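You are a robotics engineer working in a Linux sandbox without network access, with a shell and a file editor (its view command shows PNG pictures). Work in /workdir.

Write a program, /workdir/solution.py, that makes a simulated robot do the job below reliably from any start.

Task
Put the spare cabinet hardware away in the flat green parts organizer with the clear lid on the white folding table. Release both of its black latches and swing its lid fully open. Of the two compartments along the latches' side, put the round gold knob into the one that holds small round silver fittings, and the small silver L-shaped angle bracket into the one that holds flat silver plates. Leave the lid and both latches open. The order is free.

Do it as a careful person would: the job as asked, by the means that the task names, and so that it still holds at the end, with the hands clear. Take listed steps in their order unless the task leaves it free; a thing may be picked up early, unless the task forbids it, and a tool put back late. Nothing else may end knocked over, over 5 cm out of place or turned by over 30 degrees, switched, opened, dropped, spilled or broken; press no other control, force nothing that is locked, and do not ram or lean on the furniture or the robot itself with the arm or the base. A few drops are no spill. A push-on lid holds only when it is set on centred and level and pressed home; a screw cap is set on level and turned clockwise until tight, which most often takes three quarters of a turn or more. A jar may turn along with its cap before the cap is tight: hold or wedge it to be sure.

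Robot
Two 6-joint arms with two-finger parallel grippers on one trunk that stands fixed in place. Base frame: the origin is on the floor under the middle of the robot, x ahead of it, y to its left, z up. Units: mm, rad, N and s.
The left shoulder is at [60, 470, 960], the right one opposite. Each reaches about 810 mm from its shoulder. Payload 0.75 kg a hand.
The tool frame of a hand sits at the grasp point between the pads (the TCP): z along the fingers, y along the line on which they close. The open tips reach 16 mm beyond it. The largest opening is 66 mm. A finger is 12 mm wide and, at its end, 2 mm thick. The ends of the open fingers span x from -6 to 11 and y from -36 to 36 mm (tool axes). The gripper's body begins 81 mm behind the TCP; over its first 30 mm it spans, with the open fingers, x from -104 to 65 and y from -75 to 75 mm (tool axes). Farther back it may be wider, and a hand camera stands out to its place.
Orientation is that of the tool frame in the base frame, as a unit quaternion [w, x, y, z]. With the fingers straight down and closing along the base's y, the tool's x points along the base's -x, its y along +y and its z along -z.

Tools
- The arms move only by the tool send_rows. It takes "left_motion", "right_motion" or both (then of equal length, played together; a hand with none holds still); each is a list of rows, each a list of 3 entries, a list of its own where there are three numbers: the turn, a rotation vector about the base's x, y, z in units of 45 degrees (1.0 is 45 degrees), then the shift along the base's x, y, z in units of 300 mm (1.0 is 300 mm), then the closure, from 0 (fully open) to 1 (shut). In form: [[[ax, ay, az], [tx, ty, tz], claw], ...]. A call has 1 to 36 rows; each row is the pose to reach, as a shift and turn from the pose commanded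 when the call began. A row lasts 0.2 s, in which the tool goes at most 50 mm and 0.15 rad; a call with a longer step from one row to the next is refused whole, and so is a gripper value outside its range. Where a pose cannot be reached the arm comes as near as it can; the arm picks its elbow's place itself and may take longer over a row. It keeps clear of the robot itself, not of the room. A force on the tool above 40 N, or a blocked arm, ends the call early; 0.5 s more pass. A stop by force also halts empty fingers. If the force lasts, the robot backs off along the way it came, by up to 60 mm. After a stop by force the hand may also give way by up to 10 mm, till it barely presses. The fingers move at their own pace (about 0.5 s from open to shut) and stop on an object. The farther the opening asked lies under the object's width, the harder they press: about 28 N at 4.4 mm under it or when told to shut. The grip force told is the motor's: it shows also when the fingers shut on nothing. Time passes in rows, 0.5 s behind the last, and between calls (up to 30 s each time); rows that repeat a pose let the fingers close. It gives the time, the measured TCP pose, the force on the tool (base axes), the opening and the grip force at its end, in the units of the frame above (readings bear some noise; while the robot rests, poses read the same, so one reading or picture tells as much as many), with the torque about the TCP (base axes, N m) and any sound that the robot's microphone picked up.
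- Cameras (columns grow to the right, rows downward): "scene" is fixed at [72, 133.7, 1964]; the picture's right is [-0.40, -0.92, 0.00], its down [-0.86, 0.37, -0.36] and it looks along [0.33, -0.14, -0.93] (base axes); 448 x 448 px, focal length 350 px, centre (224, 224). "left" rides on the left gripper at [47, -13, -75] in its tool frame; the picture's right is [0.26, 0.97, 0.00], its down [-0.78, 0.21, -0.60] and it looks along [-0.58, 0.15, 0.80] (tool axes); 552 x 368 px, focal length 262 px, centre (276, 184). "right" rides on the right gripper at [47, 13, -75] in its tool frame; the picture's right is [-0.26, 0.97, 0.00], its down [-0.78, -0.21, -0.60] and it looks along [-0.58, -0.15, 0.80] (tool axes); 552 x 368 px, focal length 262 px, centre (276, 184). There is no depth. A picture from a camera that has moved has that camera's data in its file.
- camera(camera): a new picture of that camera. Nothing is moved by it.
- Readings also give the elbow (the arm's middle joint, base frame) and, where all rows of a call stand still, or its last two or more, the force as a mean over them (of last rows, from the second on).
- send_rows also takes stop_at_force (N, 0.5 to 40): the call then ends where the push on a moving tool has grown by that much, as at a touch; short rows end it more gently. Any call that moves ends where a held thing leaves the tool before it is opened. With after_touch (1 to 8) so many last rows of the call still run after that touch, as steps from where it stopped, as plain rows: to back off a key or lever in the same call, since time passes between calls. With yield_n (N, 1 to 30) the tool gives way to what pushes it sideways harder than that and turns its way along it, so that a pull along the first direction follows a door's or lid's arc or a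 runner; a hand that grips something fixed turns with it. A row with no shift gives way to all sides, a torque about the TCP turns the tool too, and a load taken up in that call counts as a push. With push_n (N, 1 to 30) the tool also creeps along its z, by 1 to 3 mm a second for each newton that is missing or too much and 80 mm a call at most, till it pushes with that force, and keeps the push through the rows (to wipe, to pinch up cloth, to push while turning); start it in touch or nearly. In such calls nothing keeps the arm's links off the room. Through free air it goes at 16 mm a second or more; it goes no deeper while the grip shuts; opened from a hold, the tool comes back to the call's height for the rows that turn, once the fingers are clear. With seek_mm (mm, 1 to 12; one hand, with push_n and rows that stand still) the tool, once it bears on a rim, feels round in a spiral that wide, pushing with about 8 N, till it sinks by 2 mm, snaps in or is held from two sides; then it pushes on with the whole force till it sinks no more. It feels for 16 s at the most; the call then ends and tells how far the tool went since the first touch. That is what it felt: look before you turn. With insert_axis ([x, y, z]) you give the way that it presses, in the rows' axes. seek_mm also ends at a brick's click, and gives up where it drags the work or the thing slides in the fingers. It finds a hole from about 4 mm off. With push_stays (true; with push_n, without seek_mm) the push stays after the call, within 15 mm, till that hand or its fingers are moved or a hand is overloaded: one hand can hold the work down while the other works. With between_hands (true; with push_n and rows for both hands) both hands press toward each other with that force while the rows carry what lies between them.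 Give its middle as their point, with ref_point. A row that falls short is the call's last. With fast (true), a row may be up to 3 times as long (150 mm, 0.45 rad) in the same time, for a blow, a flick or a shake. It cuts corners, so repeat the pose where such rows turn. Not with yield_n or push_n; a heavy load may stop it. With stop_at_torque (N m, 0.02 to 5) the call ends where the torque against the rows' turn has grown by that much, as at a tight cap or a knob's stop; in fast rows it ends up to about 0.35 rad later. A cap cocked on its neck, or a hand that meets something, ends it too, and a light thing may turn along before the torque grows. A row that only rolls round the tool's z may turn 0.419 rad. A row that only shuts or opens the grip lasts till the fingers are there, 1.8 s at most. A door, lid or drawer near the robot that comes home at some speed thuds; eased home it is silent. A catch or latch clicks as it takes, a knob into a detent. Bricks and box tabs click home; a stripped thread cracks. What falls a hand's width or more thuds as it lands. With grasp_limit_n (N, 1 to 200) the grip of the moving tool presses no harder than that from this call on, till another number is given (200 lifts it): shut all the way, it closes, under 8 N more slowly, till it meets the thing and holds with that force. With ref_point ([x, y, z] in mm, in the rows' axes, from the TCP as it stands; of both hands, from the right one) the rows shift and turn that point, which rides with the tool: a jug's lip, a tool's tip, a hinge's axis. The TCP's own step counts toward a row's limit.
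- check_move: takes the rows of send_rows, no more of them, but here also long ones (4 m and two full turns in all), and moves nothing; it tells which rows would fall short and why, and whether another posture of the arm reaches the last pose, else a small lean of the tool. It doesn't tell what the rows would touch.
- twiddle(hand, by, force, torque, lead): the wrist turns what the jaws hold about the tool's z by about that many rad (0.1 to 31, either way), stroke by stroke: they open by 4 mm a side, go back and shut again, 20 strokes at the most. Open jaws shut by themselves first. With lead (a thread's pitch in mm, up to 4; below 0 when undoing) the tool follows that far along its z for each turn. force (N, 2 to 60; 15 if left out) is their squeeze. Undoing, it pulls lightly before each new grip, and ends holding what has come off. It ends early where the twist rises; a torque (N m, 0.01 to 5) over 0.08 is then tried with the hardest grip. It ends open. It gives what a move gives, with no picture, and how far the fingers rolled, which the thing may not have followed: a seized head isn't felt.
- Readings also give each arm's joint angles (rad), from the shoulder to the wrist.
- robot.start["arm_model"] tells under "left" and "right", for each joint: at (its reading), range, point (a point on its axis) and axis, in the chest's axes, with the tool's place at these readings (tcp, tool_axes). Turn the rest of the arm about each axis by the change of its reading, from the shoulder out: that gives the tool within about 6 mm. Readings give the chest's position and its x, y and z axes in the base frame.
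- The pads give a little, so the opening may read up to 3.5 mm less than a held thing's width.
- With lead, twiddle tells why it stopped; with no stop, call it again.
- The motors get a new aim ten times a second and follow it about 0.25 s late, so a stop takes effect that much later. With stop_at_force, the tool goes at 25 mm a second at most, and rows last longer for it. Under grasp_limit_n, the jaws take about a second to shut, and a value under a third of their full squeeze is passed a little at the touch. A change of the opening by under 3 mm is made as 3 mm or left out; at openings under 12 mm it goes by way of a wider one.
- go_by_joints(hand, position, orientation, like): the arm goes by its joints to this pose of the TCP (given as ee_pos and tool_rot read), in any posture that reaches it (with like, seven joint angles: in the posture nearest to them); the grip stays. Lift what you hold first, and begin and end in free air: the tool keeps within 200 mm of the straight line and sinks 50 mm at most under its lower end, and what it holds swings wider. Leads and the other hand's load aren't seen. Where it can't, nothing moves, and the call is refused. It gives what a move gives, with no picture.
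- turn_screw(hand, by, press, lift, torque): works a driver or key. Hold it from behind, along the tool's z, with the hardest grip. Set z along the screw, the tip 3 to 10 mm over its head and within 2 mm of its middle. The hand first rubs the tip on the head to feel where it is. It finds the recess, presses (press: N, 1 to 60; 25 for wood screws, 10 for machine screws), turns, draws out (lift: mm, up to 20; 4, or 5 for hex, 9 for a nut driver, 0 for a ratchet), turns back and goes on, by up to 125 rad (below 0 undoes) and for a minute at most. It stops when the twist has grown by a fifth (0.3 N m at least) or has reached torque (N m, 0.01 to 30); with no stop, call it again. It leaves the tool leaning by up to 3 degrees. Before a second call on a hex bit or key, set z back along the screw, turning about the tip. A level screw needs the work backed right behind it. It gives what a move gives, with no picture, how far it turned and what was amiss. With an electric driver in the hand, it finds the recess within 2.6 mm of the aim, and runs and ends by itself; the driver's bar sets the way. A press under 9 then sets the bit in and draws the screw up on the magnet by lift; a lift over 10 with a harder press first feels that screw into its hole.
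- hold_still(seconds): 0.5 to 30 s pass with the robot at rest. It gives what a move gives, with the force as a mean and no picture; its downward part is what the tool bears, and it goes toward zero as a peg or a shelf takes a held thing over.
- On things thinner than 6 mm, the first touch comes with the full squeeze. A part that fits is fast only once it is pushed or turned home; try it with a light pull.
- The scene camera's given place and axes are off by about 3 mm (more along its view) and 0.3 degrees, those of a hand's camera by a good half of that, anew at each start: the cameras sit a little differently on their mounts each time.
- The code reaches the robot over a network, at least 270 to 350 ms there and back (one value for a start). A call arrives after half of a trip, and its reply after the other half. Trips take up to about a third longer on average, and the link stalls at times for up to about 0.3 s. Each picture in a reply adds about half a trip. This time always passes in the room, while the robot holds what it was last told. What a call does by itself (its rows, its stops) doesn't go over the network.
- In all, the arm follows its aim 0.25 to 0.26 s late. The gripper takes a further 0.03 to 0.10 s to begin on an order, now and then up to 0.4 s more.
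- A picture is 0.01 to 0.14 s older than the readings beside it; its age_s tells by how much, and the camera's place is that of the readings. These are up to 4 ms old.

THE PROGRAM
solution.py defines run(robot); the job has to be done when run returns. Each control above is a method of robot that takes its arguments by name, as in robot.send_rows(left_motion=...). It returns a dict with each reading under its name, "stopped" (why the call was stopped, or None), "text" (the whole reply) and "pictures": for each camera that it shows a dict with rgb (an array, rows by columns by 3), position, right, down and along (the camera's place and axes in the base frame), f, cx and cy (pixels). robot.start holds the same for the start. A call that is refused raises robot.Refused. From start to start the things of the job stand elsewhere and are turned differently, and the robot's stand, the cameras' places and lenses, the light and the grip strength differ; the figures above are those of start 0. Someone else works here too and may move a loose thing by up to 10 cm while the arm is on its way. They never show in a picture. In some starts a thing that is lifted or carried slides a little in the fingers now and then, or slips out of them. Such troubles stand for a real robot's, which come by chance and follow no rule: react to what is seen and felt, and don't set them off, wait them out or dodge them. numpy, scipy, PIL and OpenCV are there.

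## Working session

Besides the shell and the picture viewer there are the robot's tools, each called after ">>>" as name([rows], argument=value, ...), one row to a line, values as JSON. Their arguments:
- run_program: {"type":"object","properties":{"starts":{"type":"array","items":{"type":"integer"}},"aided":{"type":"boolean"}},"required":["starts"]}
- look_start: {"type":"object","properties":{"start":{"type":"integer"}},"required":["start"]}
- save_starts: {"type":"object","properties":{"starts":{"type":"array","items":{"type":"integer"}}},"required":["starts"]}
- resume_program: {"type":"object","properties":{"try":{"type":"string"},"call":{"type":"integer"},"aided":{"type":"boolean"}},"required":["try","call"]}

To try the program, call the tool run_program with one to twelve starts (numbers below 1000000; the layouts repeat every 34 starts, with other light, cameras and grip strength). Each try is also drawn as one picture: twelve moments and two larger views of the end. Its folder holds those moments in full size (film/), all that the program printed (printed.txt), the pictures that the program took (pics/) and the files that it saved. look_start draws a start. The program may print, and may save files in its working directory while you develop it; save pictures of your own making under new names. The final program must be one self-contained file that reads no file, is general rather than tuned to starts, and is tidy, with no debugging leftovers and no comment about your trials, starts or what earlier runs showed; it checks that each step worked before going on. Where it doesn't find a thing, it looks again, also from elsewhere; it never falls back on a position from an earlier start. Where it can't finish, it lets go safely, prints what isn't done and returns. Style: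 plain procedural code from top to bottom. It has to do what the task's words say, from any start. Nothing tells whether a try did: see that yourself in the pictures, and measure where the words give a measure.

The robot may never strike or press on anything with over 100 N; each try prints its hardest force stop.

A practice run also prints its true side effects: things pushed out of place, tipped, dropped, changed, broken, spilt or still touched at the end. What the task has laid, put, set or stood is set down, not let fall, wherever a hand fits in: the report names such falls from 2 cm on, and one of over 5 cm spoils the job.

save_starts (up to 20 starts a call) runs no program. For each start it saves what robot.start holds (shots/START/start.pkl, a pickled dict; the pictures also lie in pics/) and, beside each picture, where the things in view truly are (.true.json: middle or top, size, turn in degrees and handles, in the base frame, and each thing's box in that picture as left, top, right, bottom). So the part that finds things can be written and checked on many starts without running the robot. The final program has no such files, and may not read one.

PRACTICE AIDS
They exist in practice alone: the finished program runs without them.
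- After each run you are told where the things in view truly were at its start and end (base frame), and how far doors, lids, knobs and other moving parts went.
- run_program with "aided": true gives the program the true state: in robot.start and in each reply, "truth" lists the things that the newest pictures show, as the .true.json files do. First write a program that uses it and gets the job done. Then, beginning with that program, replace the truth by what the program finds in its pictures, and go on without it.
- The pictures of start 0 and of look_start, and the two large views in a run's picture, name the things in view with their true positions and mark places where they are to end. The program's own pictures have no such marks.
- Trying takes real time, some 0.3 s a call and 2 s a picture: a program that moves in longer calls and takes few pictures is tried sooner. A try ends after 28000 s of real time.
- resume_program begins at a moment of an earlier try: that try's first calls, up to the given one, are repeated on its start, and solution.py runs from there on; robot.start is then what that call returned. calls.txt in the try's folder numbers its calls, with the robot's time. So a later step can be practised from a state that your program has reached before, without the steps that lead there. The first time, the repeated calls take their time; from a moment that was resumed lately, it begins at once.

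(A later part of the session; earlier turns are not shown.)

```bash
cd /workdir; ls; ls src dev; cat mk; wc -l src/*.py; cat src/1_core.py
```

```text
dev
mk
pics
runs
shots
solution.py
src
start0
dev:
8_carry_draft.py
all.py
ba1.py
base.py
e12.py
e13.py
e14.py
e15.py
e16.py
e17.py
e18.py
e21.py
fits.pkl
kin.py
lg.sh
m.png
m2.png
mont.py
mot.py
old_lift.py
p1.py
p2.py
p3.py
p4.py
p5.py
p6.py
p7.py
p8.py
p9.py
pm.py
ps0.pkl
ps1.pkl
ps11.pkl
ps13.pkl
ps15.pkl
ps16.pkl
ps17.pkl
ps2.pkl
ps21.pkl
ps22.pkl
ps24.pkl
ps25.pkl
ps26.pkl
ps27.pkl
ps28.pkl
ps3.pkl
ps31.pkl
ps4.pkl
ps5.pkl
ps7.pkl
ps8.pkl
ps9.pkl
sheet0.png
sheet1.png
sheet2.png
t1.py
t2.py
t3.py
t4.py
t5.py
tab.py
v1.py
v2.py
v3.py
v4.py
v5.py
v6.py
v7.py
v8.py
v9.py
z.png
z0.png
zoom.py

src:
1_core.py
2_see.py
3_plan.py
4_act.py
5_look.py
6_latch.py
7_lid.py
8_carry.py
9a_room.py
x_aid.py
x_off.py
#!/bin/bash
cd /workdir; cat src/[0-9]*.py src/x_aid.py dev/$1.py > solution.py; python -c "import ast;ast.parse(open('/workdir/solution.py').read())"
  337 src/1_core.py
  297 src/2_see.py
  115 src/3_plan.py
   36 src/4_act.py
  126 src/5_look.py
  118 src/6_latch.py
  158 src/7_lid.py
  213 src/8_carry.py
  234 src/9a_room.py
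   48 src/x_aid.py
   45 src/x_off.py
 1727 total
"""Open the parts organizer and put the knob and the angle bracket away in it.

Lengths are in mm. The organizer's frame has its origin on the floor under the
middle of the shut lid, u pointing out of the latches' side, and v = Z x u.
"""
from types import SimpleNamespace

import cv2
import numpy as np
from scipy.spatial.transform import Rotation

X, Y, Z = np.eye(3)
HANDS = ("left", "right")
OTHER = {"left": "right", "right": "left"}
TABLE = 880.0
now = SimpleNamespace()


class Trouble(Exception):
    """A step could not be done."""


# ---------------------------------------------------------------- geometry

def unit(v):
    v = np.asarray(v, float)
    return v / np.linalg.norm(v, axis=-1, keepdims=True)


def norm(v):
    return np.linalg.norm(v, axis=-1)


def turn(axis, angle):
    """Rotation matrices about unit axes; both arguments broadcast."""
    vec = np.asarray(axis, float) * np.asarray(angle, float)[..., None]
    return Rotation.from_rotvec(vec.reshape(-1, 3)).as_matrix().reshape(vec.shape + (3,))


def rotvec(R):
    return Rotation.from_matrix(R.reshape(-1, 3, 3)).as_rotvec().reshape(R.shape[:-1])


def apply(R, v):
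    return np.einsum("...ij,...j->...i", R, v)


def inverse(R):
    return np.swapaxes(R, -1, -2)


def grid(*values):
    """Every combination of the values, as one flat array for each argument."""
    return [g.ravel() for g in np.meshgrid(*values, indexing="ij")]


def attitudes(most, step, rolls):
    """Tool orientations that lean up to `most` degrees from straight down."""
    found = []
    for tilt in np.radians(np.arange(0, most + 1, step)):
        count = max(1, int(2 * np.pi * np.sin(tilt) / np.radians(step)))
        heading, roll = grid(np.arange(count) * 2 * np.pi / count, np.arange(rolls) * 2 * np.pi / rolls)
        found.append(turn(apply(turn(Z, heading), X), tilt) @ turn(Z, roll) @ turn(Y, np.pi))
    return np.concatenate(found)


def tool_axes(heading, tilt):
    """Tool orientations whose fingers close along a level heading and lean about it."""
    way = apply(turn(Z, heading), X)
    return turn(way, tilt) @ np.stack([np.cross(way, -Z), way, 0 * way - Z], -1)


def tilt_of(R):
    return np.degrees(np.arccos(np.clip(-R[..., 2, 2], -1, 1)))


def box(origin, axes, low, high, rounding=0):
    low, high = np.array(low, float), np.array(high, float)
    return origin + axes @ (low + high) / 2, axes, (high - low) / 2, rounding


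def box_gap(points, boxes):
    """Signed distance from the points to the nearest box."""
    gap = np.full(points.shape[:-1], 1e3)
    for centre, axes, half, rounding in boxes:
        out = np.abs((points - centre) @ axes) - half + rounding
        gap = np.minimum(gap, norm(np.maximum(out, 0)) + np.minimum(out.max(-1), 0) - rounding)
    return gap


# ---------------------------------------------------------------- the arms

SHOULDER = {"left": np.array([60.0, 470, 960]), "right": np.array([60.0, -470, 960])}
JOINT_SIGN = {"left": np.array([-1, 1, 1, -1, 1, -1]), "right": np.ones(6)}
JOINT_LOW = np.array([-2.9, -1.7, 0.42, -2.9, 0.2, -2.95])
JOINT_HIGH = np.array([2.9, 1.17, 2.9, 2.9, 2.15, 2.95])
JOINT_SLACK = np.array([0.1, 0.03, 0.17, 0.1, 0.06, 0.1])
UPPER_ARM, CRANK, FOREARM, HAND = np.hypot(300, 60), np.arctan2(60, 300), 300.0, 200.0
# A joint comes to rest SAG beyond its command, less PLAY in the way it last moved.
SAG = np.array([2, 13, 9, -4, -2, 3]) * 1e-3
PLAY = np.array([4, 18, 15, 4, 8, 6]) * 1e-3
# Spheres (x, y, z, radius) that fill one shut finger, and the rest of the hand.
FINGER = np.array([
    [2.5, 1, 11, 4], [-1, 3, 1, 5], [6, 3, 1, 5], [-3, 5, -10, 6.5], [8, 5, -10, 6.5],
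    [-5, 7.5, -20, 8], [11, 7.5, -20, 8], [-6, 10, -33, 11], [14, 10, -33, 11],
    [-6, 12.5, -48, 13], [17, 12.5, -48, 13], [-1, 13, -68, 13], [13, 13, -68, 13]])
PALM = np.array(
    [[x, y, -89, 13] for x in (-9, 22) for y in range(-64, 65, 16)]
    + [[x, y, -122, 24] for x in (-88, -66, -42) for y in (-6, 6)]
    + [[-4, -12, -118, 28], [-4, 12, -118, 28], [35, 0, -100, 20], [48, 13, -76, 20],
       [0, 0, -155, 36], [0, 0, -180, 36], [0, 0, -205, 38]], float)
FINGERS = 2 * len(FINGER)
TIP = np.array([2.5, 0, 15])


def forward(hand, q):
    """Tool position, tool orientation and elbow, as the motors tell them."""
    q = np.asarray(q, float)
    waist = turn(Z, q[..., 0])
    elbow = SHOULDER[hand] + UPPER_ARM * (waist @ turn(Y, q[..., 1] + CRANK))[..., 2]
    fore = waist @ turn(Y, q[..., 1] + q[..., 2] - np.pi / 2)
    R = fore @ turn(X, q[..., 3]) @ turn(Y, q[..., 4]) @ turn(X, q[..., 5]) @ turn(Y, np.pi / 2)
    return elbow + FOREARM * fore[..., 0] + HAND * R[..., 2], R, elbow


def true_pose(hand, q):
    """Tool pose corrected by what the hand's camera has shown of the arm's error."""
    p, R, _ = forward(hand, q + now.bias[hand])
    return p + now.offset[hand], R


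def solve(hand, p, R, slack=0.0):
    """Joint angles that put the tool at true poses; NaN where there are none.

    Plans keep away from the joints' ends, so that there is slack for corrections.
    """
    w = p - now.offset[hand] - HAND * R[..., 2] - SHOULDER[hand]
    cosine = (norm(w) ** 2 - UPPER_ARM ** 2 - FOREARM ** 2) / (2 * UPPER_ARM * FOREARM)
    bend = np.arccos(np.clip(cosine, -1, 1))
    waist = np.arctan2(w[..., 1], w[..., 0])
    lift = (np.arctan2(norm(w[..., :2]), w[..., 2])
            - np.arctan2(FOREARM * np.sin(bend), UPPER_ARM + FOREARM * np.cos(bend)))
    M = inverse(turn(Z, waist) @ turn(Y, lift + bend - np.pi / 2)) @ R @ turn(Y, -np.pi / 2)
    q = np.stack([waist, lift - CRANK, bend + CRANK, np.arctan2(M[..., 1, 0], -M[..., 2, 0]),
                  np.arccos(np.clip(M[..., 0, 0], -1, 1)), np.arctan2(M[..., 0, 1], M[..., 0, 2])], -1)
    q -= now.bias[hand]
    return np.where(within_limits(q, slack)[..., None], q, np.nan)


def within_limits(q, slack=0.0):
    return np.all((q > JOINT_LOW - slack * JOINT_SLACK) & (q < JOINT_HIGH + slack * JOINT_SLACK), -1)


def continuous(q):
    """Whether paths of joint angles (..., step, joint) are complete and have no jumps."""
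    return np.all(np.abs(np.diff(q, axis=-2)) < 0.9, (-1, -2))


def joints(hand):
    return np.delete(np.array(now.reading[hand + "_joint angles"]), 2) * JOINT_SIGN[hand]


def pose(hand):
    return true_pose(hand, joints(hand))


def width(hand):
    return now.reading[hand + "_width"]


def hand_spheres(hand, opening):
    finger = FINGER + [0, opening / 2, 0, 0]
    palm = PALM * [1, 1 if hand == "right" else -1, 1, 1]
    load = [[0, 0, 14, 24]] if now.loaded[hand] else np.zeros((0, 4))
    return np.concatenate([finger, finger * [1, -1, 1, 1], palm, load])


def body(hand, q, opening):
    """Centres and radii of spheres that fill the hand and the arm."""
    p, R = true_pose(hand, q)
    elbow, wrist = forward(hand, q)[2][..., None, :], (p - HAND * R[..., 2])[..., None, :]
    own, along = hand_spheres(hand, opening), np.linspace(0, 1, 8)[1:, None]
    centres = [p[..., None, :] + own[:, :3] @ inverse(R), wrist + along * (elbow - wrist),
               elbow + along[:5] * (SHOULDER[hand] - elbow)]
    return np.concatenate(centres, -2), np.concatenate([own[:, 3], np.full(12, 36.0)])


def room_gap(hand, q, opening, boxes, first=0):
    """Clearance between boxes and the arm, from its sphere number `first` on."""
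    centres, radii = body(hand, q, opening)
    return (box_gap(centres[..., first:, :], boxes) - radii[first:]).min(-1)


def arm_gap(hand, q, opening, other):
    """Clearance between the arm and the spheres of the other one."""
    centres, radii = body(hand, q, opening)
    square = (centres ** 2).sum(-1)[..., None] + (other[0] ** 2).sum(-1) - 2 * centres @ other[0].T
    return (np.sqrt(np.maximum(square, 0)) - radii[:, None] - other[1]).min((-1, -2))


def other_arm(hand):
    return body(OTHER[hand], joints(OTHER[hand]), width(OTHER[hand]))


# ---------------------------------------------------------------- moving

def send(hand, path, claw=None, **options):
    """Command the joint angles of `path`, in as many rows as they need."""
    claw = now.claw[hand] if claw is None else claw
    now.claw[hand] = claw
    steps, last = [], now.aim[hand]
    for q in path:
        p, R, _ = forward(hand, np.linspace(last, q, 9))
        size = max(norm(np.diff(p, axis=0)).max() / 46, norm(rotvec(R[1:] @ inverse(R[:-1]))).max() / 0.14)
        steps += list(np.linspace(last, q, int(8 * size) + 2)[1:])
        last = q
    for i in range(0, len(steps), 36):
        p0, R0, _ = forward(hand, now.aim[hand])
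        p, R, _ = forward(hand, steps[i:i + 36])
        rows = [[(a / (np.pi / 4)).tolist(), (b / 300).tolist(), float(claw)]
                for a, b in zip(rotvec(R @ R0.T), p - p0)]
        now.reading = now.robot.send_rows(**{hand + "_motion": rows}, **options)
        now.aim[hand] = steps[i:i + 36][-1]
        if now.reading["stopped"]:
            now.aim[hand], now.adrift[hand] = joints(hand) - SAG, True
            now.loaded[hand] &= "left the tool" not in now.reading["stopped"]
            return False
    return True


def nudge(hand, shift=0 * Z, spin=0 * Z, rows=1, claw=None, **options):
    """Shift and turn the command, wherever a push has left it, and move the fingers along with it."""
    count = max(rows, int(max(norm(shift) / 40, norm(spin) / 0.12)) + 1)
    claws = np.linspace(now.claw[hand], now.claw[hand] if claw is None else claw, count + 1)
    motion = [[(k / count * spin / (np.pi / 4)).tolist(), (k / count * shift / 300).tolist(), float(claws[k])]
              for k in range(1, count + 1)]
    now.reading = now.robot.send_rows(**{hand + "_motion": motion}, **options)
    now.claw[hand], now.adrift[hand] = claws[-1], True
    return not now.reading["stopped"]


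def grip(hand, opening, **options):
    """Move the fingers alone."""
    send(hand, [now.aim[hand]] * 3, 1 - opening / 66, **options)


def pressing(force):
    """Options that keep the tool pushing down."""
    return dict(push_n=force, push_stays=True, insert_axis=[0, 0, -1])


def follow(hand, path, claw=None, **options):
    """Move through those joint angles of a path that exist, leading each joint by its play."""
    last = joints(hand)
    lead, led = now.aim[hand] - last, []
    for q in path[np.isfinite(path[:, 0])]:
        moves = np.abs(q - last) > 0.002
        lead = np.where(moves, np.sign(q - last) * PLAY - SAG, lead)
        last = np.where(moves, q, last)
        led.append(q + lead)
    return send(hand, led, claw, **options)


def settle(hand, q, tolerance=1.5):
    """Take out what is left between the joints and their goal."""
    for _ in range(2):
        if norm(forward(hand, q)[0] - forward(hand, joints(hand))[0]) < tolerance:
            break
        error, lead = q - joints(hand), now.aim[hand] - joints(hand) + SAG
        taut = np.sign(error) * lead > 0.4 * PLAY
        step = np.where(taut, error, error + np.sign(error) * 0.8 * PLAY - lead)
        send(hand, [now.aim[hand] + np.where(np.abs(error) < 0.0015, 0, step)])


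def anchor(hand):
    """In free air, make the command known again after a stop or a push has shifted it."""
    if now.adrift[hand]:
        q = np.clip(joints(hand) - SAG, JOINT_LOW, JOINT_HIGH)
        p, R, _ = forward(hand, q)
        now.reading = now.robot.go_by_joints(
            hand=hand, position=p.tolist(), orientation=np.roll(Rotation.from_matrix(R).as_quat(), 1).tolist(),
            like=np.insert(q * JOINT_SIGN[hand], 2, 0).tolist())
        now.aim[hand], now.adrift[hand] = q, False


def straight(hand, p, R=None, step=25.0):
    """Joint angles along a straight line from where the tool is, as far as they exist."""
    p0, R0 = pose(hand)
    vec = np.zeros(3) if R is None else rotvec(R @ R0.T)
    count = int(max(norm(p - p0) / step, norm(vec) / 0.1)) + 1
    share = np.linspace(0, 1, count + 1)[1:]
    path = solve(hand, p0 + share[:, None] * (p - p0), turn(vec, share) @ R0, 1)
    return path[np.isfinite(path[:, 0])]


def path_gap(hand, a, b, opening, boxes, count):
    """Least clearance on straight moves of the joints from a to b."""
    q = np.moveaxis(np.linspace(*np.broadcast_arrays(a, b), count), 0, -2)
    return np.minimum(room_gap(hand, q, opening, boxes), arm_gap(hand, q, opening, other_arm(hand)) - 15).min(-1)


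def path_cost(hand, a, b):
    q = np.moveaxis(np.linspace(*np.broadcast_arrays(a, b), 6), 0, -2)
    p, R = true_pose(hand, q)
    risk = now.loaded[hand] * (np.maximum(p[..., 2] - 1020, 0) / 40 + np.maximum(now.edge - p[..., 0], 0) / 10)
    return (norm(np.diff(p, axis=-2)) * (1 + risk[..., 1:])).sum(-1) + 120 * norm(b - a)


def route(hand, goal, opening, boxes):
    """Joint angles of a short way to the goal that keeps clear of the boxes and the other arm."""
    if not np.isfinite(goal).all():
        raise Trouble(f"the {hand} arm can't reach its goal")
    start, random = joints(hand), np.random.default_rng(0)
    ends = path_gap(hand, np.array([start, goal]), np.array([start, goal]), opening, boxes, 1)
    need_a, need_b = np.minimum(ends - 4, 22)
    if path_gap(hand, start, goal, opening, boxes, 40) > min(need_a, need_b):
        return [goal]
    for spread in (0.6, 1.2, 2.0):
        via = start + np.clip(random.uniform(-0.3, 1.3, (400, 1)), 0, 1) * (goal - start)
        via += random.normal(size=(400, 6)) * random.uniform(0.1, spread, (400, 1)) * [.3, .4, .4, .3, .4, .3]
        via = via[within_limits(via)]
        via = via[path_gap(hand, via, via, opening, boxes, 1) > 25][:120]
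        if not len(via):
            continue
        first = via[path_gap(hand, start, via, opening, boxes, 14) > need_a]
        second = via[path_gap(hand, via, goal, opening, boxes, 14) > need_b]
        if not len(first) or not len(second):
            continue
        i, j = grid(range(len(first)), range(len(second)))
        cost = (path_cost(hand, start, first)[i] + path_cost(hand, first[i], second[j])
                + path_cost(hand, second, goal)[j])
        for k in np.argsort(cost)[:150]:
            a, b = first[i[k]], second[j[k]]
            if (path_gap(hand, a, b, opening, boxes, 30) > 22 and path_gap(hand, start, a, opening, boxes, 40) > need_a
                    and path_gap(hand, b, goal, opening, boxes, 40) > need_b):
                return [a, b, goal]
    raise Trouble(f"the {hand} arm has no clear way")
```

```bash
cd /workdir; cat src/3_plan.py src/4_act.py src/5_look.py
```

```text
# ---------------------------------------------------------------- the organizer and its neighbours

LID_TOP, RIM, FLOOR = 975.0, 951.2, 884.0
LID_HINGE, LATCH_HINGE = np.array([-161.0, 0, 954]), np.array([157.7, 0, 925])
LATCH_V, LATCH_LIP = 65.0, 144.5


def at(u, v, z):
    """Base coordinates of points given in the organizer's frame."""
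    return now.origin + np.stack(np.broadcast_arrays(u, v, z), -1) @ now.axes.T


def lid_frame(angle):
    """Origin and axes that carry the shut lid's coordinates to where it is at this angle."""
    R = turn(-Y, np.radians(angle))
    return at(*(LID_HINGE - R @ LID_HINGE)), now.axes @ R


def lid_boxes(angle):
    frame = lid_frame(angle)
    return [box(*frame, [-163, -120, 953], [156, 120, LID_TOP], 4), box(*frame, [153, -30, 959.7], [169.6, 30, 962.5])]


def case_boxes():
    return [box(now.origin, now.axes, [-166, -121, TABLE], [153, 121, RIM])]


def latch_frame(side, angle):
    """Origin and axes of a latch at this angle; shut, they are the organizer's own but for v."""
    R = turn(Y, np.radians(angle))
    return at(*(LATCH_HINGE - R @ LATCH_HINGE + side * LATCH_V * Y)), now.axes @ R


def latch_boxes(side, angle):
    frame = latch_frame(side, angle)
    return [box(*frame, [156, -19.8, 922], [160.3, 19.8, 978]), box(*frame, [LATCH_LIP, -19.8, 975], [160.3, 19.8, 978]),
            box(*frame, [160.3, -13.6, 972.8], [171.3, 13.6, 978])]


def organizer_model(latch=None, lid=None):
    """The parts and divider lines by which the organizer is known in pictures."""
    latch = now.latch if latch is None else latch
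    parts = [(BLACK, shape) for side in latch for shape in latch_boxes(side, latch[side])]
    parts += [(TAB, lid_boxes(now.lid if lid is None else lid)[1]),
              (CASE, box(now.origin, now.axes, [-155.4, -116.8, TABLE], [151.5, 116.8, RIM]))]
    return parts, [(at(-135, 0, 946), at(135, 0, 946)), (at(-1.7, -105, 946), at(-1.7, 105, 946))]


def frame_of(spot):
    return np.array([spot[0], spot[1], 0]), turn(Z, spot[3])


def neighbour_boxes(litter=0):
    """The table, with a layer of small things as thick as `litter`, and the tall things on it."""
    found = [box(np.zeros(3), np.eye(3), [now.edge - 10, -2000, TABLE - 200], [2000, 2000, TABLE + litter])]
    if now.driver is not None:
        frame = frame_of(now.driver)
        found += [box(*frame, [-67, -32, 1038], [92, 32, 1103], 24), box(*frame, [92, -6, 1064], [144, 6, 1078]),
                  box(*frame, [-54, -40, TABLE], [64, 40, 940]), box(*frame, [-32, -21, 925], [36, 21, 1060], 12)]
    if now.cup is not None:
        found.append(box(*frame_of(now.cup), [-64, -64, TABLE], [64, 64, 992]))
    return found


def organizer_boxes():
    return case_boxes() + latch_boxes(-1, now.latch[-1]) + latch_boxes(1, now.latch[1]) + lid_boxes(now.lid)


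def all_boxes():
    return neighbour_boxes() + organizer_boxes()


def strain(q):
    """Cost of a posture: a nearly straight arm reads large false forces."""
    return 40 * np.maximum(0.85 - q[..., 2], 0)


def on_tip(point, R):
    """Tool position that puts the lowest corner of the shut fingertips at a point."""
    sink = 4.5 * np.abs(R[..., 2, 0]) + 2 * np.abs(R[..., 2, 1])
    return point - apply(R, TIP) + sink[..., None] * Z


def plan_of(hand, cost, p, R, **more):
    """A plan whose tool poses are kept in the organizer's frame, so that they follow it."""
    return SimpleNamespace(hand=hand, cost=cost, p=(p - now.origin) @ now.axes, R=now.axes.T @ R, **more)


def path_of(plan, shift=0 * Z):
    return solve(plan.hand, at(*(plan.p + shift).T), now.axes @ plan.R, 1)


def supposing(question, **state):
    """The answer to a question about a state other than the present one."""
    kept = {name: getattr(now, name) for name in state}
    vars(now).update(state)
    answer = question()
    vars(now).update(kept)
    return answer


def first_that(cost, test, size=60, most=3000):
    """Index of the cheapest candidate that passes a test, which takes indices in batches."""
    order = np.argsort(cost)[:min(most, np.isfinite(cost).sum())]
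    for i in range(0, len(order), size):
        passed = order[i:i + size][test(order[i:i + size])]
        if len(passed):
            return passed[0]
    return None


def best_of(plans):
    return min((plan for plan in plans if plan is not None), key=lambda plan: plan.cost, default=None)


def travel(hand, goal, claw=None):
    """Take the arm through free air to joint angles, unless it loses its load on the way."""
    loaded = now.loaded[hand]
    for _ in range(3):
        anchor(hand)
        opening = width(hand) if claw is None else max(width(hand), 66 * (1 - claw))
        way = [joints(hand)] + route(hand, goal, opening, all_boxes())
        path = np.concatenate([np.linspace(a, b, 4)[1:] for a, b in zip(way, way[1:])])
        if follow(hand, path, claw) or loaded != now.loaded[hand]:
            return
        tell(hand, 'travel stopped')
    raise Trouble(f"the {hand} arm is stopped on its way")


def reach(hand, p, R=None, claw=None, step=25.0, exact=False, **options):
    """Move the tool in a straight line."""
    path = straight(hand, p, R, step)
    if not len(path):
        return False
    arrived = follow(hand, path, claw, **options)
    if arrived and exact:
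        settle(hand, path[-1])
    return arrived


def rise(hand, height):
    """Lift the tool off what it touches; after a push its command lies deep."""
    level = pose(hand)[0][2] + height
    for _ in range(3):
        lack = level - pose(hand)[0][2]
        if lack < 0.4 * height:
            break
        nudge(hand, (lack + 10) * Z)
    anchor(hand)


def plan_view(hand, target, distance, near, toward=-Z, extra=None):
    """Joint angles, close to `near`, from which the hand's camera sees a point above its fingers."""
    place, axes = mount(hand)
    ray = axes @ unit([0, -0.36, 1])
    R = attitudes(80, 10, 18)
    sight = apply(R, ray)
    q = solve(hand, target - distance * sight - apply(R, place), R)
    cost = np.degrees(np.arccos(np.clip(sight @ toward, -1, 1))) ** 2 / 40 + 12 * norm(q - near) + strain(q)
    if extra is not None:
        cost = cost + extra(R)
    cost[np.isnan(cost)] = np.inf
    line = target - np.linspace(45, distance, 12)[:, None] * sight[:, None]
    k = first_that(cost, lambda i: (room_gap(hand, q[i], 66, all_boxes()) > 28)
                   & (arm_gap(hand, q[i], 66, other_arm(hand)) > 40) & (box_gap(line[i], all_boxes()).min(1) > 8))
    return None if k is None else q[k]


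def park(hand):
    """Take the arm out of the scene camera's way."""
    goal = np.array([0.5 if hand == "left" else -0.5, -0.5, 1.6, 0, 1.9, 0])
    if norm(joints(hand) - goal) > 0.15:
        travel(hand, goal)


def shift_organizer(x, y, yaw):
    now.origin, now.axes = now.origin + [x, y, 0], turn(Z, yaw) @ now.axes


def organizer_motions(pivot):
    return np.array([[0, 0, 0, *X], [0, 0, 0, *Y], [*Z, *np.cross(Z, pivot - now.origin)]])


def sight_from_above(view, doubt, model=None):
    """Correct the organizer's pose, known to `doubt` mm, by a scene picture. Returns the edge support."""
    spread, pivot = doubt * np.array([1, 1, 0.005]), at(0, 0, RIM)
    motions = np.vstack([spread[:, None] * organizer_motions(pivot), [0, 0, 0, *(4 * unit(pivot - view.eye))]])
    shares, quality = align(view, model or organizer_model(), pivot, motions)
    note('above', quality, shares)
    if quality > 0.45:
        shift_organizer(*(shares[:3] * spread))
    return quality


def sight(hand, doubt, models=None):
    """Correct the arm's error, and the organizer's pose, by the hand's camera. Returns the view, or None."""
    picture = now.robot.camera(camera=hand)["pictures"][hand]
    (p, R), (shifted, turned) = pose(hand), true_pose(hand, joints(hand) + 1e-4 * np.eye(6))
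    arm = np.array([.004, .004, .004, .012, .012, .012, 1.5, 1.5, 1.5])
    if not now.calibrated[hand]:
        arm = np.array([.01, .01, .01, .04, .04, .04, 6, 6, 4])
    spread = np.concatenate([arm, doubt * np.array([1, 1, 0.005])])
    motions = np.vstack([np.hstack([rotvec(turned @ R.T), shifted - p]) / -1e-4, -np.eye(6)[3:], organizer_motions(p)])
    view = view_of(hand, picture)
    fits = [align(view, model, p, spread[:, None] * motions) for model in models or [organizer_model()]]
    shares, quality = max(fits, key=lambda fit: fit[1])
    note('sight', hand, [f[1] for f in fits], shares)
    if quality < 0.42:
        return None
    change = shares * spread
    now.bias[hand], now.offset[hand] = now.bias[hand] + change[:6], now.offset[hand] + change[6:9]
    now.calibrated[hand] = True
    shift_organizer(*change[9:])
    return view_of(hand, picture)


def latch_angle(view, side):
    """How far a latch is open, by whether its hook still covers the lid and by its edges."""
    hook = at(*grid(np.arange(147, 154.0), side * LATCH_V + np.arange(-15, 16.0), [LID_TOP + 2]))
    hook = hook[in_sight(view, hook)]
    lid = np.median(sample(view.light, project(view, hook - 16 * now.axes[:, 0]))) if len(hook) > 30 else None
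    if lid is None:
        return None
    covered = np.mean(sample(view.light, project(view, hook)) < lid - 0.35)
    case = [(CASE, shape) for shape in case_boxes() + lid_boxes(now.lid)[:1]]
    shifts = at(*grid(np.arange(-2, 2.1, 0.8), np.arange(-3, 3.1, 0.75), [0])) - now.origin
    angles, values = np.arange(0, 11, 2.5) if covered > 0.68 else np.arange(60, 10, -5.0), []
    for angle in angles:
        marks = outline(view, [(BLACK, shape) for shape in latch_boxes(side, angle)] + case)
        marks = SimpleNamespace(**{name: value[marks.kind == BLACK] for name, value in vars(marks).items()})
        values.append(support(view, marks, marks.points + shifts[:, None]).max() if len(marks.kind) > 8 else -1)
    note('angles', side, covered, np.round(values, 2).tolist())
    return angles[np.argmax(values)]


def off_organizer(points):
    return box_gap(points * [1, 1, 0] + [0, 0, 900], case_boxes()) > 5


def find_organizer(view):
    """Find the shut organizer anywhere in a scene picture."""
    spot, area = locate([view], ORGANIZER, lambda points: points[..., 0] > 0, 12, 1)
    fits = []
    for flip in (0, np.pi):
        now.origin, now.axes = frame_of(spot + [0, 0, 0, flip])
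        fits.append((sight_from_above(view, 10), now.origin, now.axes))
    quality, now.origin, now.axes = max(fits, key=lambda fit: fit[0])
    note('organizer', area, [f[0] for f in fits])
    return area > 15000 and quality > 0.5


def track(doubt):
    """Find the organizer again from above, after it may have moved by `doubt` mm."""
    for hand in HANDS:
        park(hand)
    view = look("scene")
    for factor in (1, 2, 4):
        if sight_from_above(view, doubt * factor) > 0.45:
            return view
    if now.lid > 5 or not find_organizer(view):
        raise Trouble("the organizer isn't found")
    return view


def survey(view, beside):
    """Find the table's near edge and the tall things on it."""
    x, y = np.meshgrid(np.arange(150, 450, 2.0), np.arange(-400, 400, 5.0))
    points = np.stack([x, y, 0 * x + TABLE], -1)
    seen = in_sight(view, points)
    white = (sample(tint(view, "white"), project(view, points)) * seen).sum(0) / (seen.sum(0) + 1)
    now.edge = x[0, np.argmax(white > 0.5 * np.median(white[-40:]))]
    spot, area = locate([view], DRIVER, off_organizer, 12, 3)
    now.driver = spot if area > 1000 else None
    spot, area = locate([view, beside], CUP, off_organizer, 3, 3)
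    now.cup = spot if area > 2500 else None
```

```bash
cd /workdir; cat src/6_latch.py src/7_lid.py
```

```text
# ---------------------------------------------------------------- the latches

def calibrate(hand):
    """Learn a hand's error from a wide view of the organizer, once."""
    for distance in (300, 240, 360):
        if now.calibrated[hand]:
            return
        goal = plan_view(hand, at(110, 0, LID_TOP), distance, joints(hand))
        if goal is not None:
            travel(hand, goal, 0)
            sight(hand, 1)
    if not now.calibrated[hand]:
        raise Trouble(f"the {hand} hand's camera doesn't find the organizer")


def behind_lip(side, way, R):
    """Tool position with the fingertips on the lid, just behind a latch's hook."""
    return on_tip(at(LATCH_LIP, side * LATCH_V, LID_TOP) - 15 * way / (way @ now.axes[:, 0])[..., None], R)


def plan_spread(hand, side):
    """A tool attitude whose fingers open along the latch's way, the outer one a little off the lid."""
    heading, tilt, sense = grid(np.arange(-12, 13, 4), np.arange(-40, 41, 5), [0, 1])
    way = apply(turn(Z, np.radians(heading)), now.axes[:, 0])
    R = np.stack([np.cross(way, -Z), way, 0 * way - Z], -1) @ turn(Z, np.pi * sense)
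    R = turn(np.cross(way, Z), np.radians(7)) @ turn(way, np.radians(tilt)) @ R
    p, gaze = behind_lip(side, way, R), apply(R, mount(hand)[1][:, 2])
    q = solve(hand, np.stack([p + 60 * Z, p - 15 * Z, p + 45 * way - 15 * Z], 1), R[:, None])
    cost = 0.012 * tilt ** 2 + 0.06 * heading ** 2 + strain(q).max(1) + np.abs(q[:, 0, 5] - joints(hand)[5])
    cost += 60 * np.maximum(gaze[:, 2] + 0.75, 0) + 4 * (1 + side * gaze @ now.axes[:, 1])
    cost[~continuous(q)] = np.inf
    k = first_that(cost, lambda i: room_gap(hand, q[i], 50, neighbour_boxes()).min(1) > 14)
    return None if k is None else SimpleNamespace(cost=cost[k], hand=hand, R=R[k], way=way[k])


def over_latch(plan, side):
    """Look at a latch from above it, and note how far it is open. Returns whether it was seen."""
    hand = plan.hand
    goal = solve(hand, behind_lip(side, plan.way, plan.R) + 60 * Z, plan.R, 1)
    if np.isnan(goal).any():
        return False
    travel(hand, goal, 0)
    view = sight(hand, 8, [organizer_model({**now.latch, side: angle}) for angle in (0, 26, 60)])
    angle = None if view is None else latch_angle(view, side)
    if angle is None:
        return False
    now.latch[side] = angle
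    note('latch', side, now.latch[side])
    return sight(hand, 3) is not None


def lean_of(plan):
    return np.degrees(pose(plan.hand)[1][2, 1] * np.sign(plan.way @ plan.R[:, 1]))


def spread(plan, side, lean):
    """Bear on the lid with one finger and push the latch off with the other by opening the hand."""
    hand, axis = plan.hand, np.cross(plan.way, Z)
    reach(hand, behind_lip(side, plan.way, plan.R) + 5 * Z, plan.R, claw=1 - 13 / 66, exact=True)
    tell(hand, 'set %.1f' % lean_of(plan))
    done = nudge(hand, rows=7, **pressing(16))
    tell(hand, 'pressed %.1f' % lean_of(plan))
    for _ in range(3):
        if done and abs(lean - lean_of(plan)) > 0.6:
            done = nudge(hand, spin=np.radians(np.clip(2 * (lean - lean_of(plan)), -4, 5)) * axis, rows=3, **pressing(16))
            tell(hand, 'lean %.1f' % lean_of(plan))
    spy(hand)
    for opening in (26, 37, 48):
        if done:
            spin = np.radians(np.clip(lean - 0.06 * (opening - 26) - lean_of(plan), -2, 2)) * axis
            done = nudge(hand, 7 * plan.way, spin, 3, 1 - opening / 66, **pressing(16))
            tell(hand, 'open %.1f' % lean_of(plan))
            spy(hand)
    if not done or width(hand) < 44:
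        for _ in range(4):
            nudge(hand, np.cross(0.12 * axis, 15 * (plan.way + Z)), 0.12 * axis, 3, **pressing(14))
            tell(hand, 'lever %.1f' % lean_of(plan))
    rise(hand, 60)


def flatten(plan, side):
    """Press a latch that stands partly open out and down to its stop."""
    hand, angles = plan.hand, np.linspace(min(now.latch[side], 30), 72, 5)
    points = np.array([origin + axes @ [152, 0, 978] for origin, axes in (latch_frame(side, a) for a in angles)])
    path = on_tip(points, plan.R)
    reach(hand, path[0] + 10 * Z, plan.R, claw=1, exact=True)
    follow(hand, solve(hand, path - np.linspace(4, 10, 5)[:, None] * Z, plan.R, 1))
    tell(hand, 'flat')
    spy(hand)
    rise(hand, 50)


def take_turn(hand):
    park(OTHER[hand])
    calibrate(hand)


def open_latch(side):
    """Push a latch off the lid and press it down, until it is seen to be open."""
    leans = [6.5, 8, 5.5, 7.5, 6.5]
    for _ in range(9):
        plan = best_of(plan_spread(hand, side) for hand in HANDS)
        if plan is None:
            make_room()
            continue
        note('spread', side, plan.hand, plan.cost, tilt_of(plan.R))
        take_turn(plan.hand)
        if not over_latch(plan, side):
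            track(12)
        elif now.latch[side] >= 45:
            return
        elif now.latch[side] > 10:
            flatten(plan, side)
        elif leans:
            spread(plan, side, leans.pop(0))
    raise Trouble("a latch doesn't open")


# ---------------------------------------------------------------- the lid

TAB_PINCH, FULLY_OPEN = np.array([166.0, 0, 961]), 105


def on_lid(points, angles):
    """Where points (..., 3) of the shut lid are at each of the angles, as (..., angle, 3)."""
    return np.stack([origin + points @ axes.T for origin, axes in map(lid_frame, angles)], -2)


def lid_angle(view, angles):
    """The angle at which a picture shows the lid's tab; None if it shows it at none of them."""
    values, shifts = [], now.axes[:, 1] * np.arange(-8, 8.1, 2)[:, None, None]
    for angle in angles:
        marks = outline(view, [(TAB, lid_boxes(angle)[1])])
        values.append(support(view, marks, marks.points + shifts, 0.8).max() if len(marks.kind) > 25 else 0)
    note('lid angle', angles[np.argmax(values)], max(values))
    return angles[np.argmax(values)] if max(values) > 0.6 else None


def see_lid(hand, doubt):
    """Measure the lid's angle, from above or else with a hand's camera."""
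    angles = np.arange(max(now.lid - doubt, 0), min(now.lid + doubt, FULLY_OPEN + 3), 0.5)
    angle = lid_angle(track(10), angles)
    for distance in (280, 380, 200):
        if angle is None:
            target = on_lid(TAB_PINCH, [now.lid])[0]
            goal = plan_view(hand, target, distance, joints(hand), unit(target - SHOULDER[hand] - 400 * Z))
            if goal is not None:
                travel(hand, goal, 0)
                angle = lid_angle(look(hand), angles)
    return angle


def plan_lift(hand):
    """A way to pinch the lid's tab across its width and raise it.

    The hand is rolled, so that its fingers pass the tab's ends one after the other, each with room to spare.
    """
    tilt, roll, sense, steps = grid(np.arange(10, 65, 6), [-24, -18, 18, 24], [-1, 1], [0, 1, 2])
    out, across = now.axes[:, 0], now.axes[:, 1]
    R = turn(out, np.radians(roll)) @ tool_axes(np.arctan2(sense * across[1], sense * across[0]), np.radians(sense * tilt))
    stagger, back = 30 * R[:, :, 2] @ across, -R[:, None, :, 2]
    wide = -3.5 * (np.sign(stagger) * sense)[:, None, None] * R[:, None, :, 1]
    stagger = np.abs(stagger)[:, None, None]
    angles = np.linspace(0, [20, 28, 36], 6).T
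    tab = np.array([on_lid(TAB_PINCH, row) for row in angles])[steps]
    p = tab - 2.5 * R[:, None, :, 0] + (5 - stagger) * back
    way_in = [70 * back + wide, (20 + 2 * stagger) * back + wide, (4 + 2 * stagger) * back + wide, 16 * back - wide, 6 * back - wide]
    clear = p[:, -1:] + 18 * back + 22 * unit(tab[:, -1:] - at(*LID_HINGE))
    p = np.concatenate([p[:, :1] + shift for shift in way_in] + [p, clear], 1)
    q = solve(hand, p, R[:, None])
    cost = 0.008 * (tilt - 28) ** 2 + 0.3 * (24 - np.abs(roll)) + strain(q).max(1) + 4 * (2 - steps)
    cost += np.abs(q[:, 0, 5] - joints(hand)[5]) + 20 * np.maximum(apply(R, mount(hand)[1][:, 2])[:, 2] + 0.5, 0)
    k = np.flatnonzero(continuous(q))
    gap = np.minimum(room_gap(hand, q[k], 66, neighbour_boxes(45), FINGERS).min(1) - 8,
                     room_gap(hand, q[k, :6], 66, case_boxes() + lid_boxes(0), FINGERS).min(1) - 6)
    if not np.any(gap > 0):
        return None
    cost[k] += np.where(gap > 0, np.maximum(12 - gap, 0), np.inf)
    k = k[np.argmin(cost[k])]
    return plan_of(hand, cost[k], p[k], R[k], last=angles[steps[k], -1], tilt=tilt[k], roll=roll[k])


def lift(plan):
    """Pinch the tab, raise it and let it go."""
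    hand = plan.hand
    travel(hand, path_of(plan)[0], 0)
    if sight(hand, 6) is None:
        return
    follow(hand, path_of(plan)[1:2])
    sight(hand, 2)
    path = path_of(plan)
    settle(hand, path[1])
    tell(hand, 'over tab')
    follow(hand, path[2:6])
    tell(hand, 'at tab')
    spy(hand)
    p, R = pose(hand)
    held = (at(*plan.p[5]) - p) @ R[:, 2] < 8
    if held:
        grip(hand, 0, grasp_limit_n=16)
        held = 44 < width(hand) < 62
        tell(hand, 'pinch')
    if held:
        follow(hand, path[6:-1])
        tell(hand, 'raised')
        now.lid = plan.last
    grip(hand, 66, grasp_limit_n=200)
    follow(hand, path[-1:] if held else path[3::-1])
    spy(hand)


def plan_swing(hand):
    """A way to push the partly open lid on to its stop, from inside with the shut fingertips."""
    angles = np.linspace(now.lid - 9, FULLY_OPEN - 1, 9)
    R = attitudes(120, 15, 6)
    k, u, v, share = grid(range(len(R)), [70, 120], [-85, 0, 85], [0, 0.5, 1])
    keep = tilt_of(R)[k] > 40
    k, u, v, share = k[keep], u[keep], v[keep], share[keep]
    R = turn(-now.axes[:, 1], np.radians(share[:, None] * (angles - angles[-1]))) @ R[k, None]
    into = (R[..., 2] * np.array([lid_frame(angle)[1][:, 2] for angle in angles])).sum(-1)
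    keep = into.min(1) > -0.05
    R, u, v = R[keep], u[keep], v[keep]
    tips = on_lid(np.stack([u, v, 0 * u + 950], -1), angles)
    tips = np.concatenate([tips[:, :1] - 60 * R[:, :1, :, 2], tips], 1)
    R = np.concatenate([R[:, :1], R], 1)
    p = tips - apply(R, TIP)
    q = solve(hand, p, R)
    cost = 0.2 * (120 - u) + 0.05 * np.abs(v) + strain(q).max(1) + 3 * norm(np.diff(q, axis=1)).sum(1)
    cost += 2 * norm(q[:, 0] - joints(hand)) + 0.1 * np.maximum(150 - (tips - 215 * R[..., 2])[..., 0].min(1), 0)
    cost[~continuous(q)] = np.inf

    def clear(i):
        gap = room_gap(hand, q[i], 0, neighbour_boxes(45) + case_boxes()).min(1) - 15
        gap = np.minimum(gap, room_gap(hand, q[i, :2], 0, lid_boxes(now.lid)).min(1) - 20)
        for step, angle in enumerate(angles):
            gap = np.minimum(gap, room_gap(hand, q[i, step + 1], 0, lid_boxes(angle), FINGERS) - 10)
        return gap > 0

    k = first_that(cost, clear, most=1200)
    return None if k is None else plan_of(hand, cost[k], p[k], R[k], u=u[k], v=v[k])


def swing(plan):
    hand, path = plan.hand, path_of(plan)
    travel(hand, path[0], 1)
    if follow(hand, path[1:]):
        settle(hand, path[-1], 4)
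    p, R = pose(hand)
    tip = (p + R @ TIP - at(*LID_HINGE)) @ now.axes
    now.lid = np.clip(np.degrees(np.arctan2(tip[2], tip[0])) + 3, now.lid, FULLY_OPEN)
    tell(hand, 'swung %.1f' % np.degrees(np.arctan2(tip[2], tip[0])))
    spy('scene')
    anchor(hand)
    reach(hand, p - 45 * lid_frame(now.lid)[1][:, 2] - 30 * R[:, 2])


def open_lid():
    """Raise the lid by its tab and push it over, until it is seen to be fully open."""
    for _ in range(8):
        planner, step = (plan_lift, lift) if now.lid < 12 else (plan_swing, swing)
        plan = best_of(planner(hand) for hand in HANDS)
        if plan is None:
            make_room()
            continue
        note(step.__name__, plan.hand, plan.cost, *[(k, getattr(plan, k)) for k in ('tilt', 'roll', 'last', 'u', 'v') if hasattr(plan, k)])
        take_turn(plan.hand)
        step(plan)
        angle = see_lid(plan.hand, 45)
        now.lid = min(now.lid if angle is None else angle, FULLY_OPEN)
        if now.lid >= FULLY_OPEN - 3:
            return
        if now.lid < 12:
            make_room()
    raise Trouble("the lid doesn't open")
```

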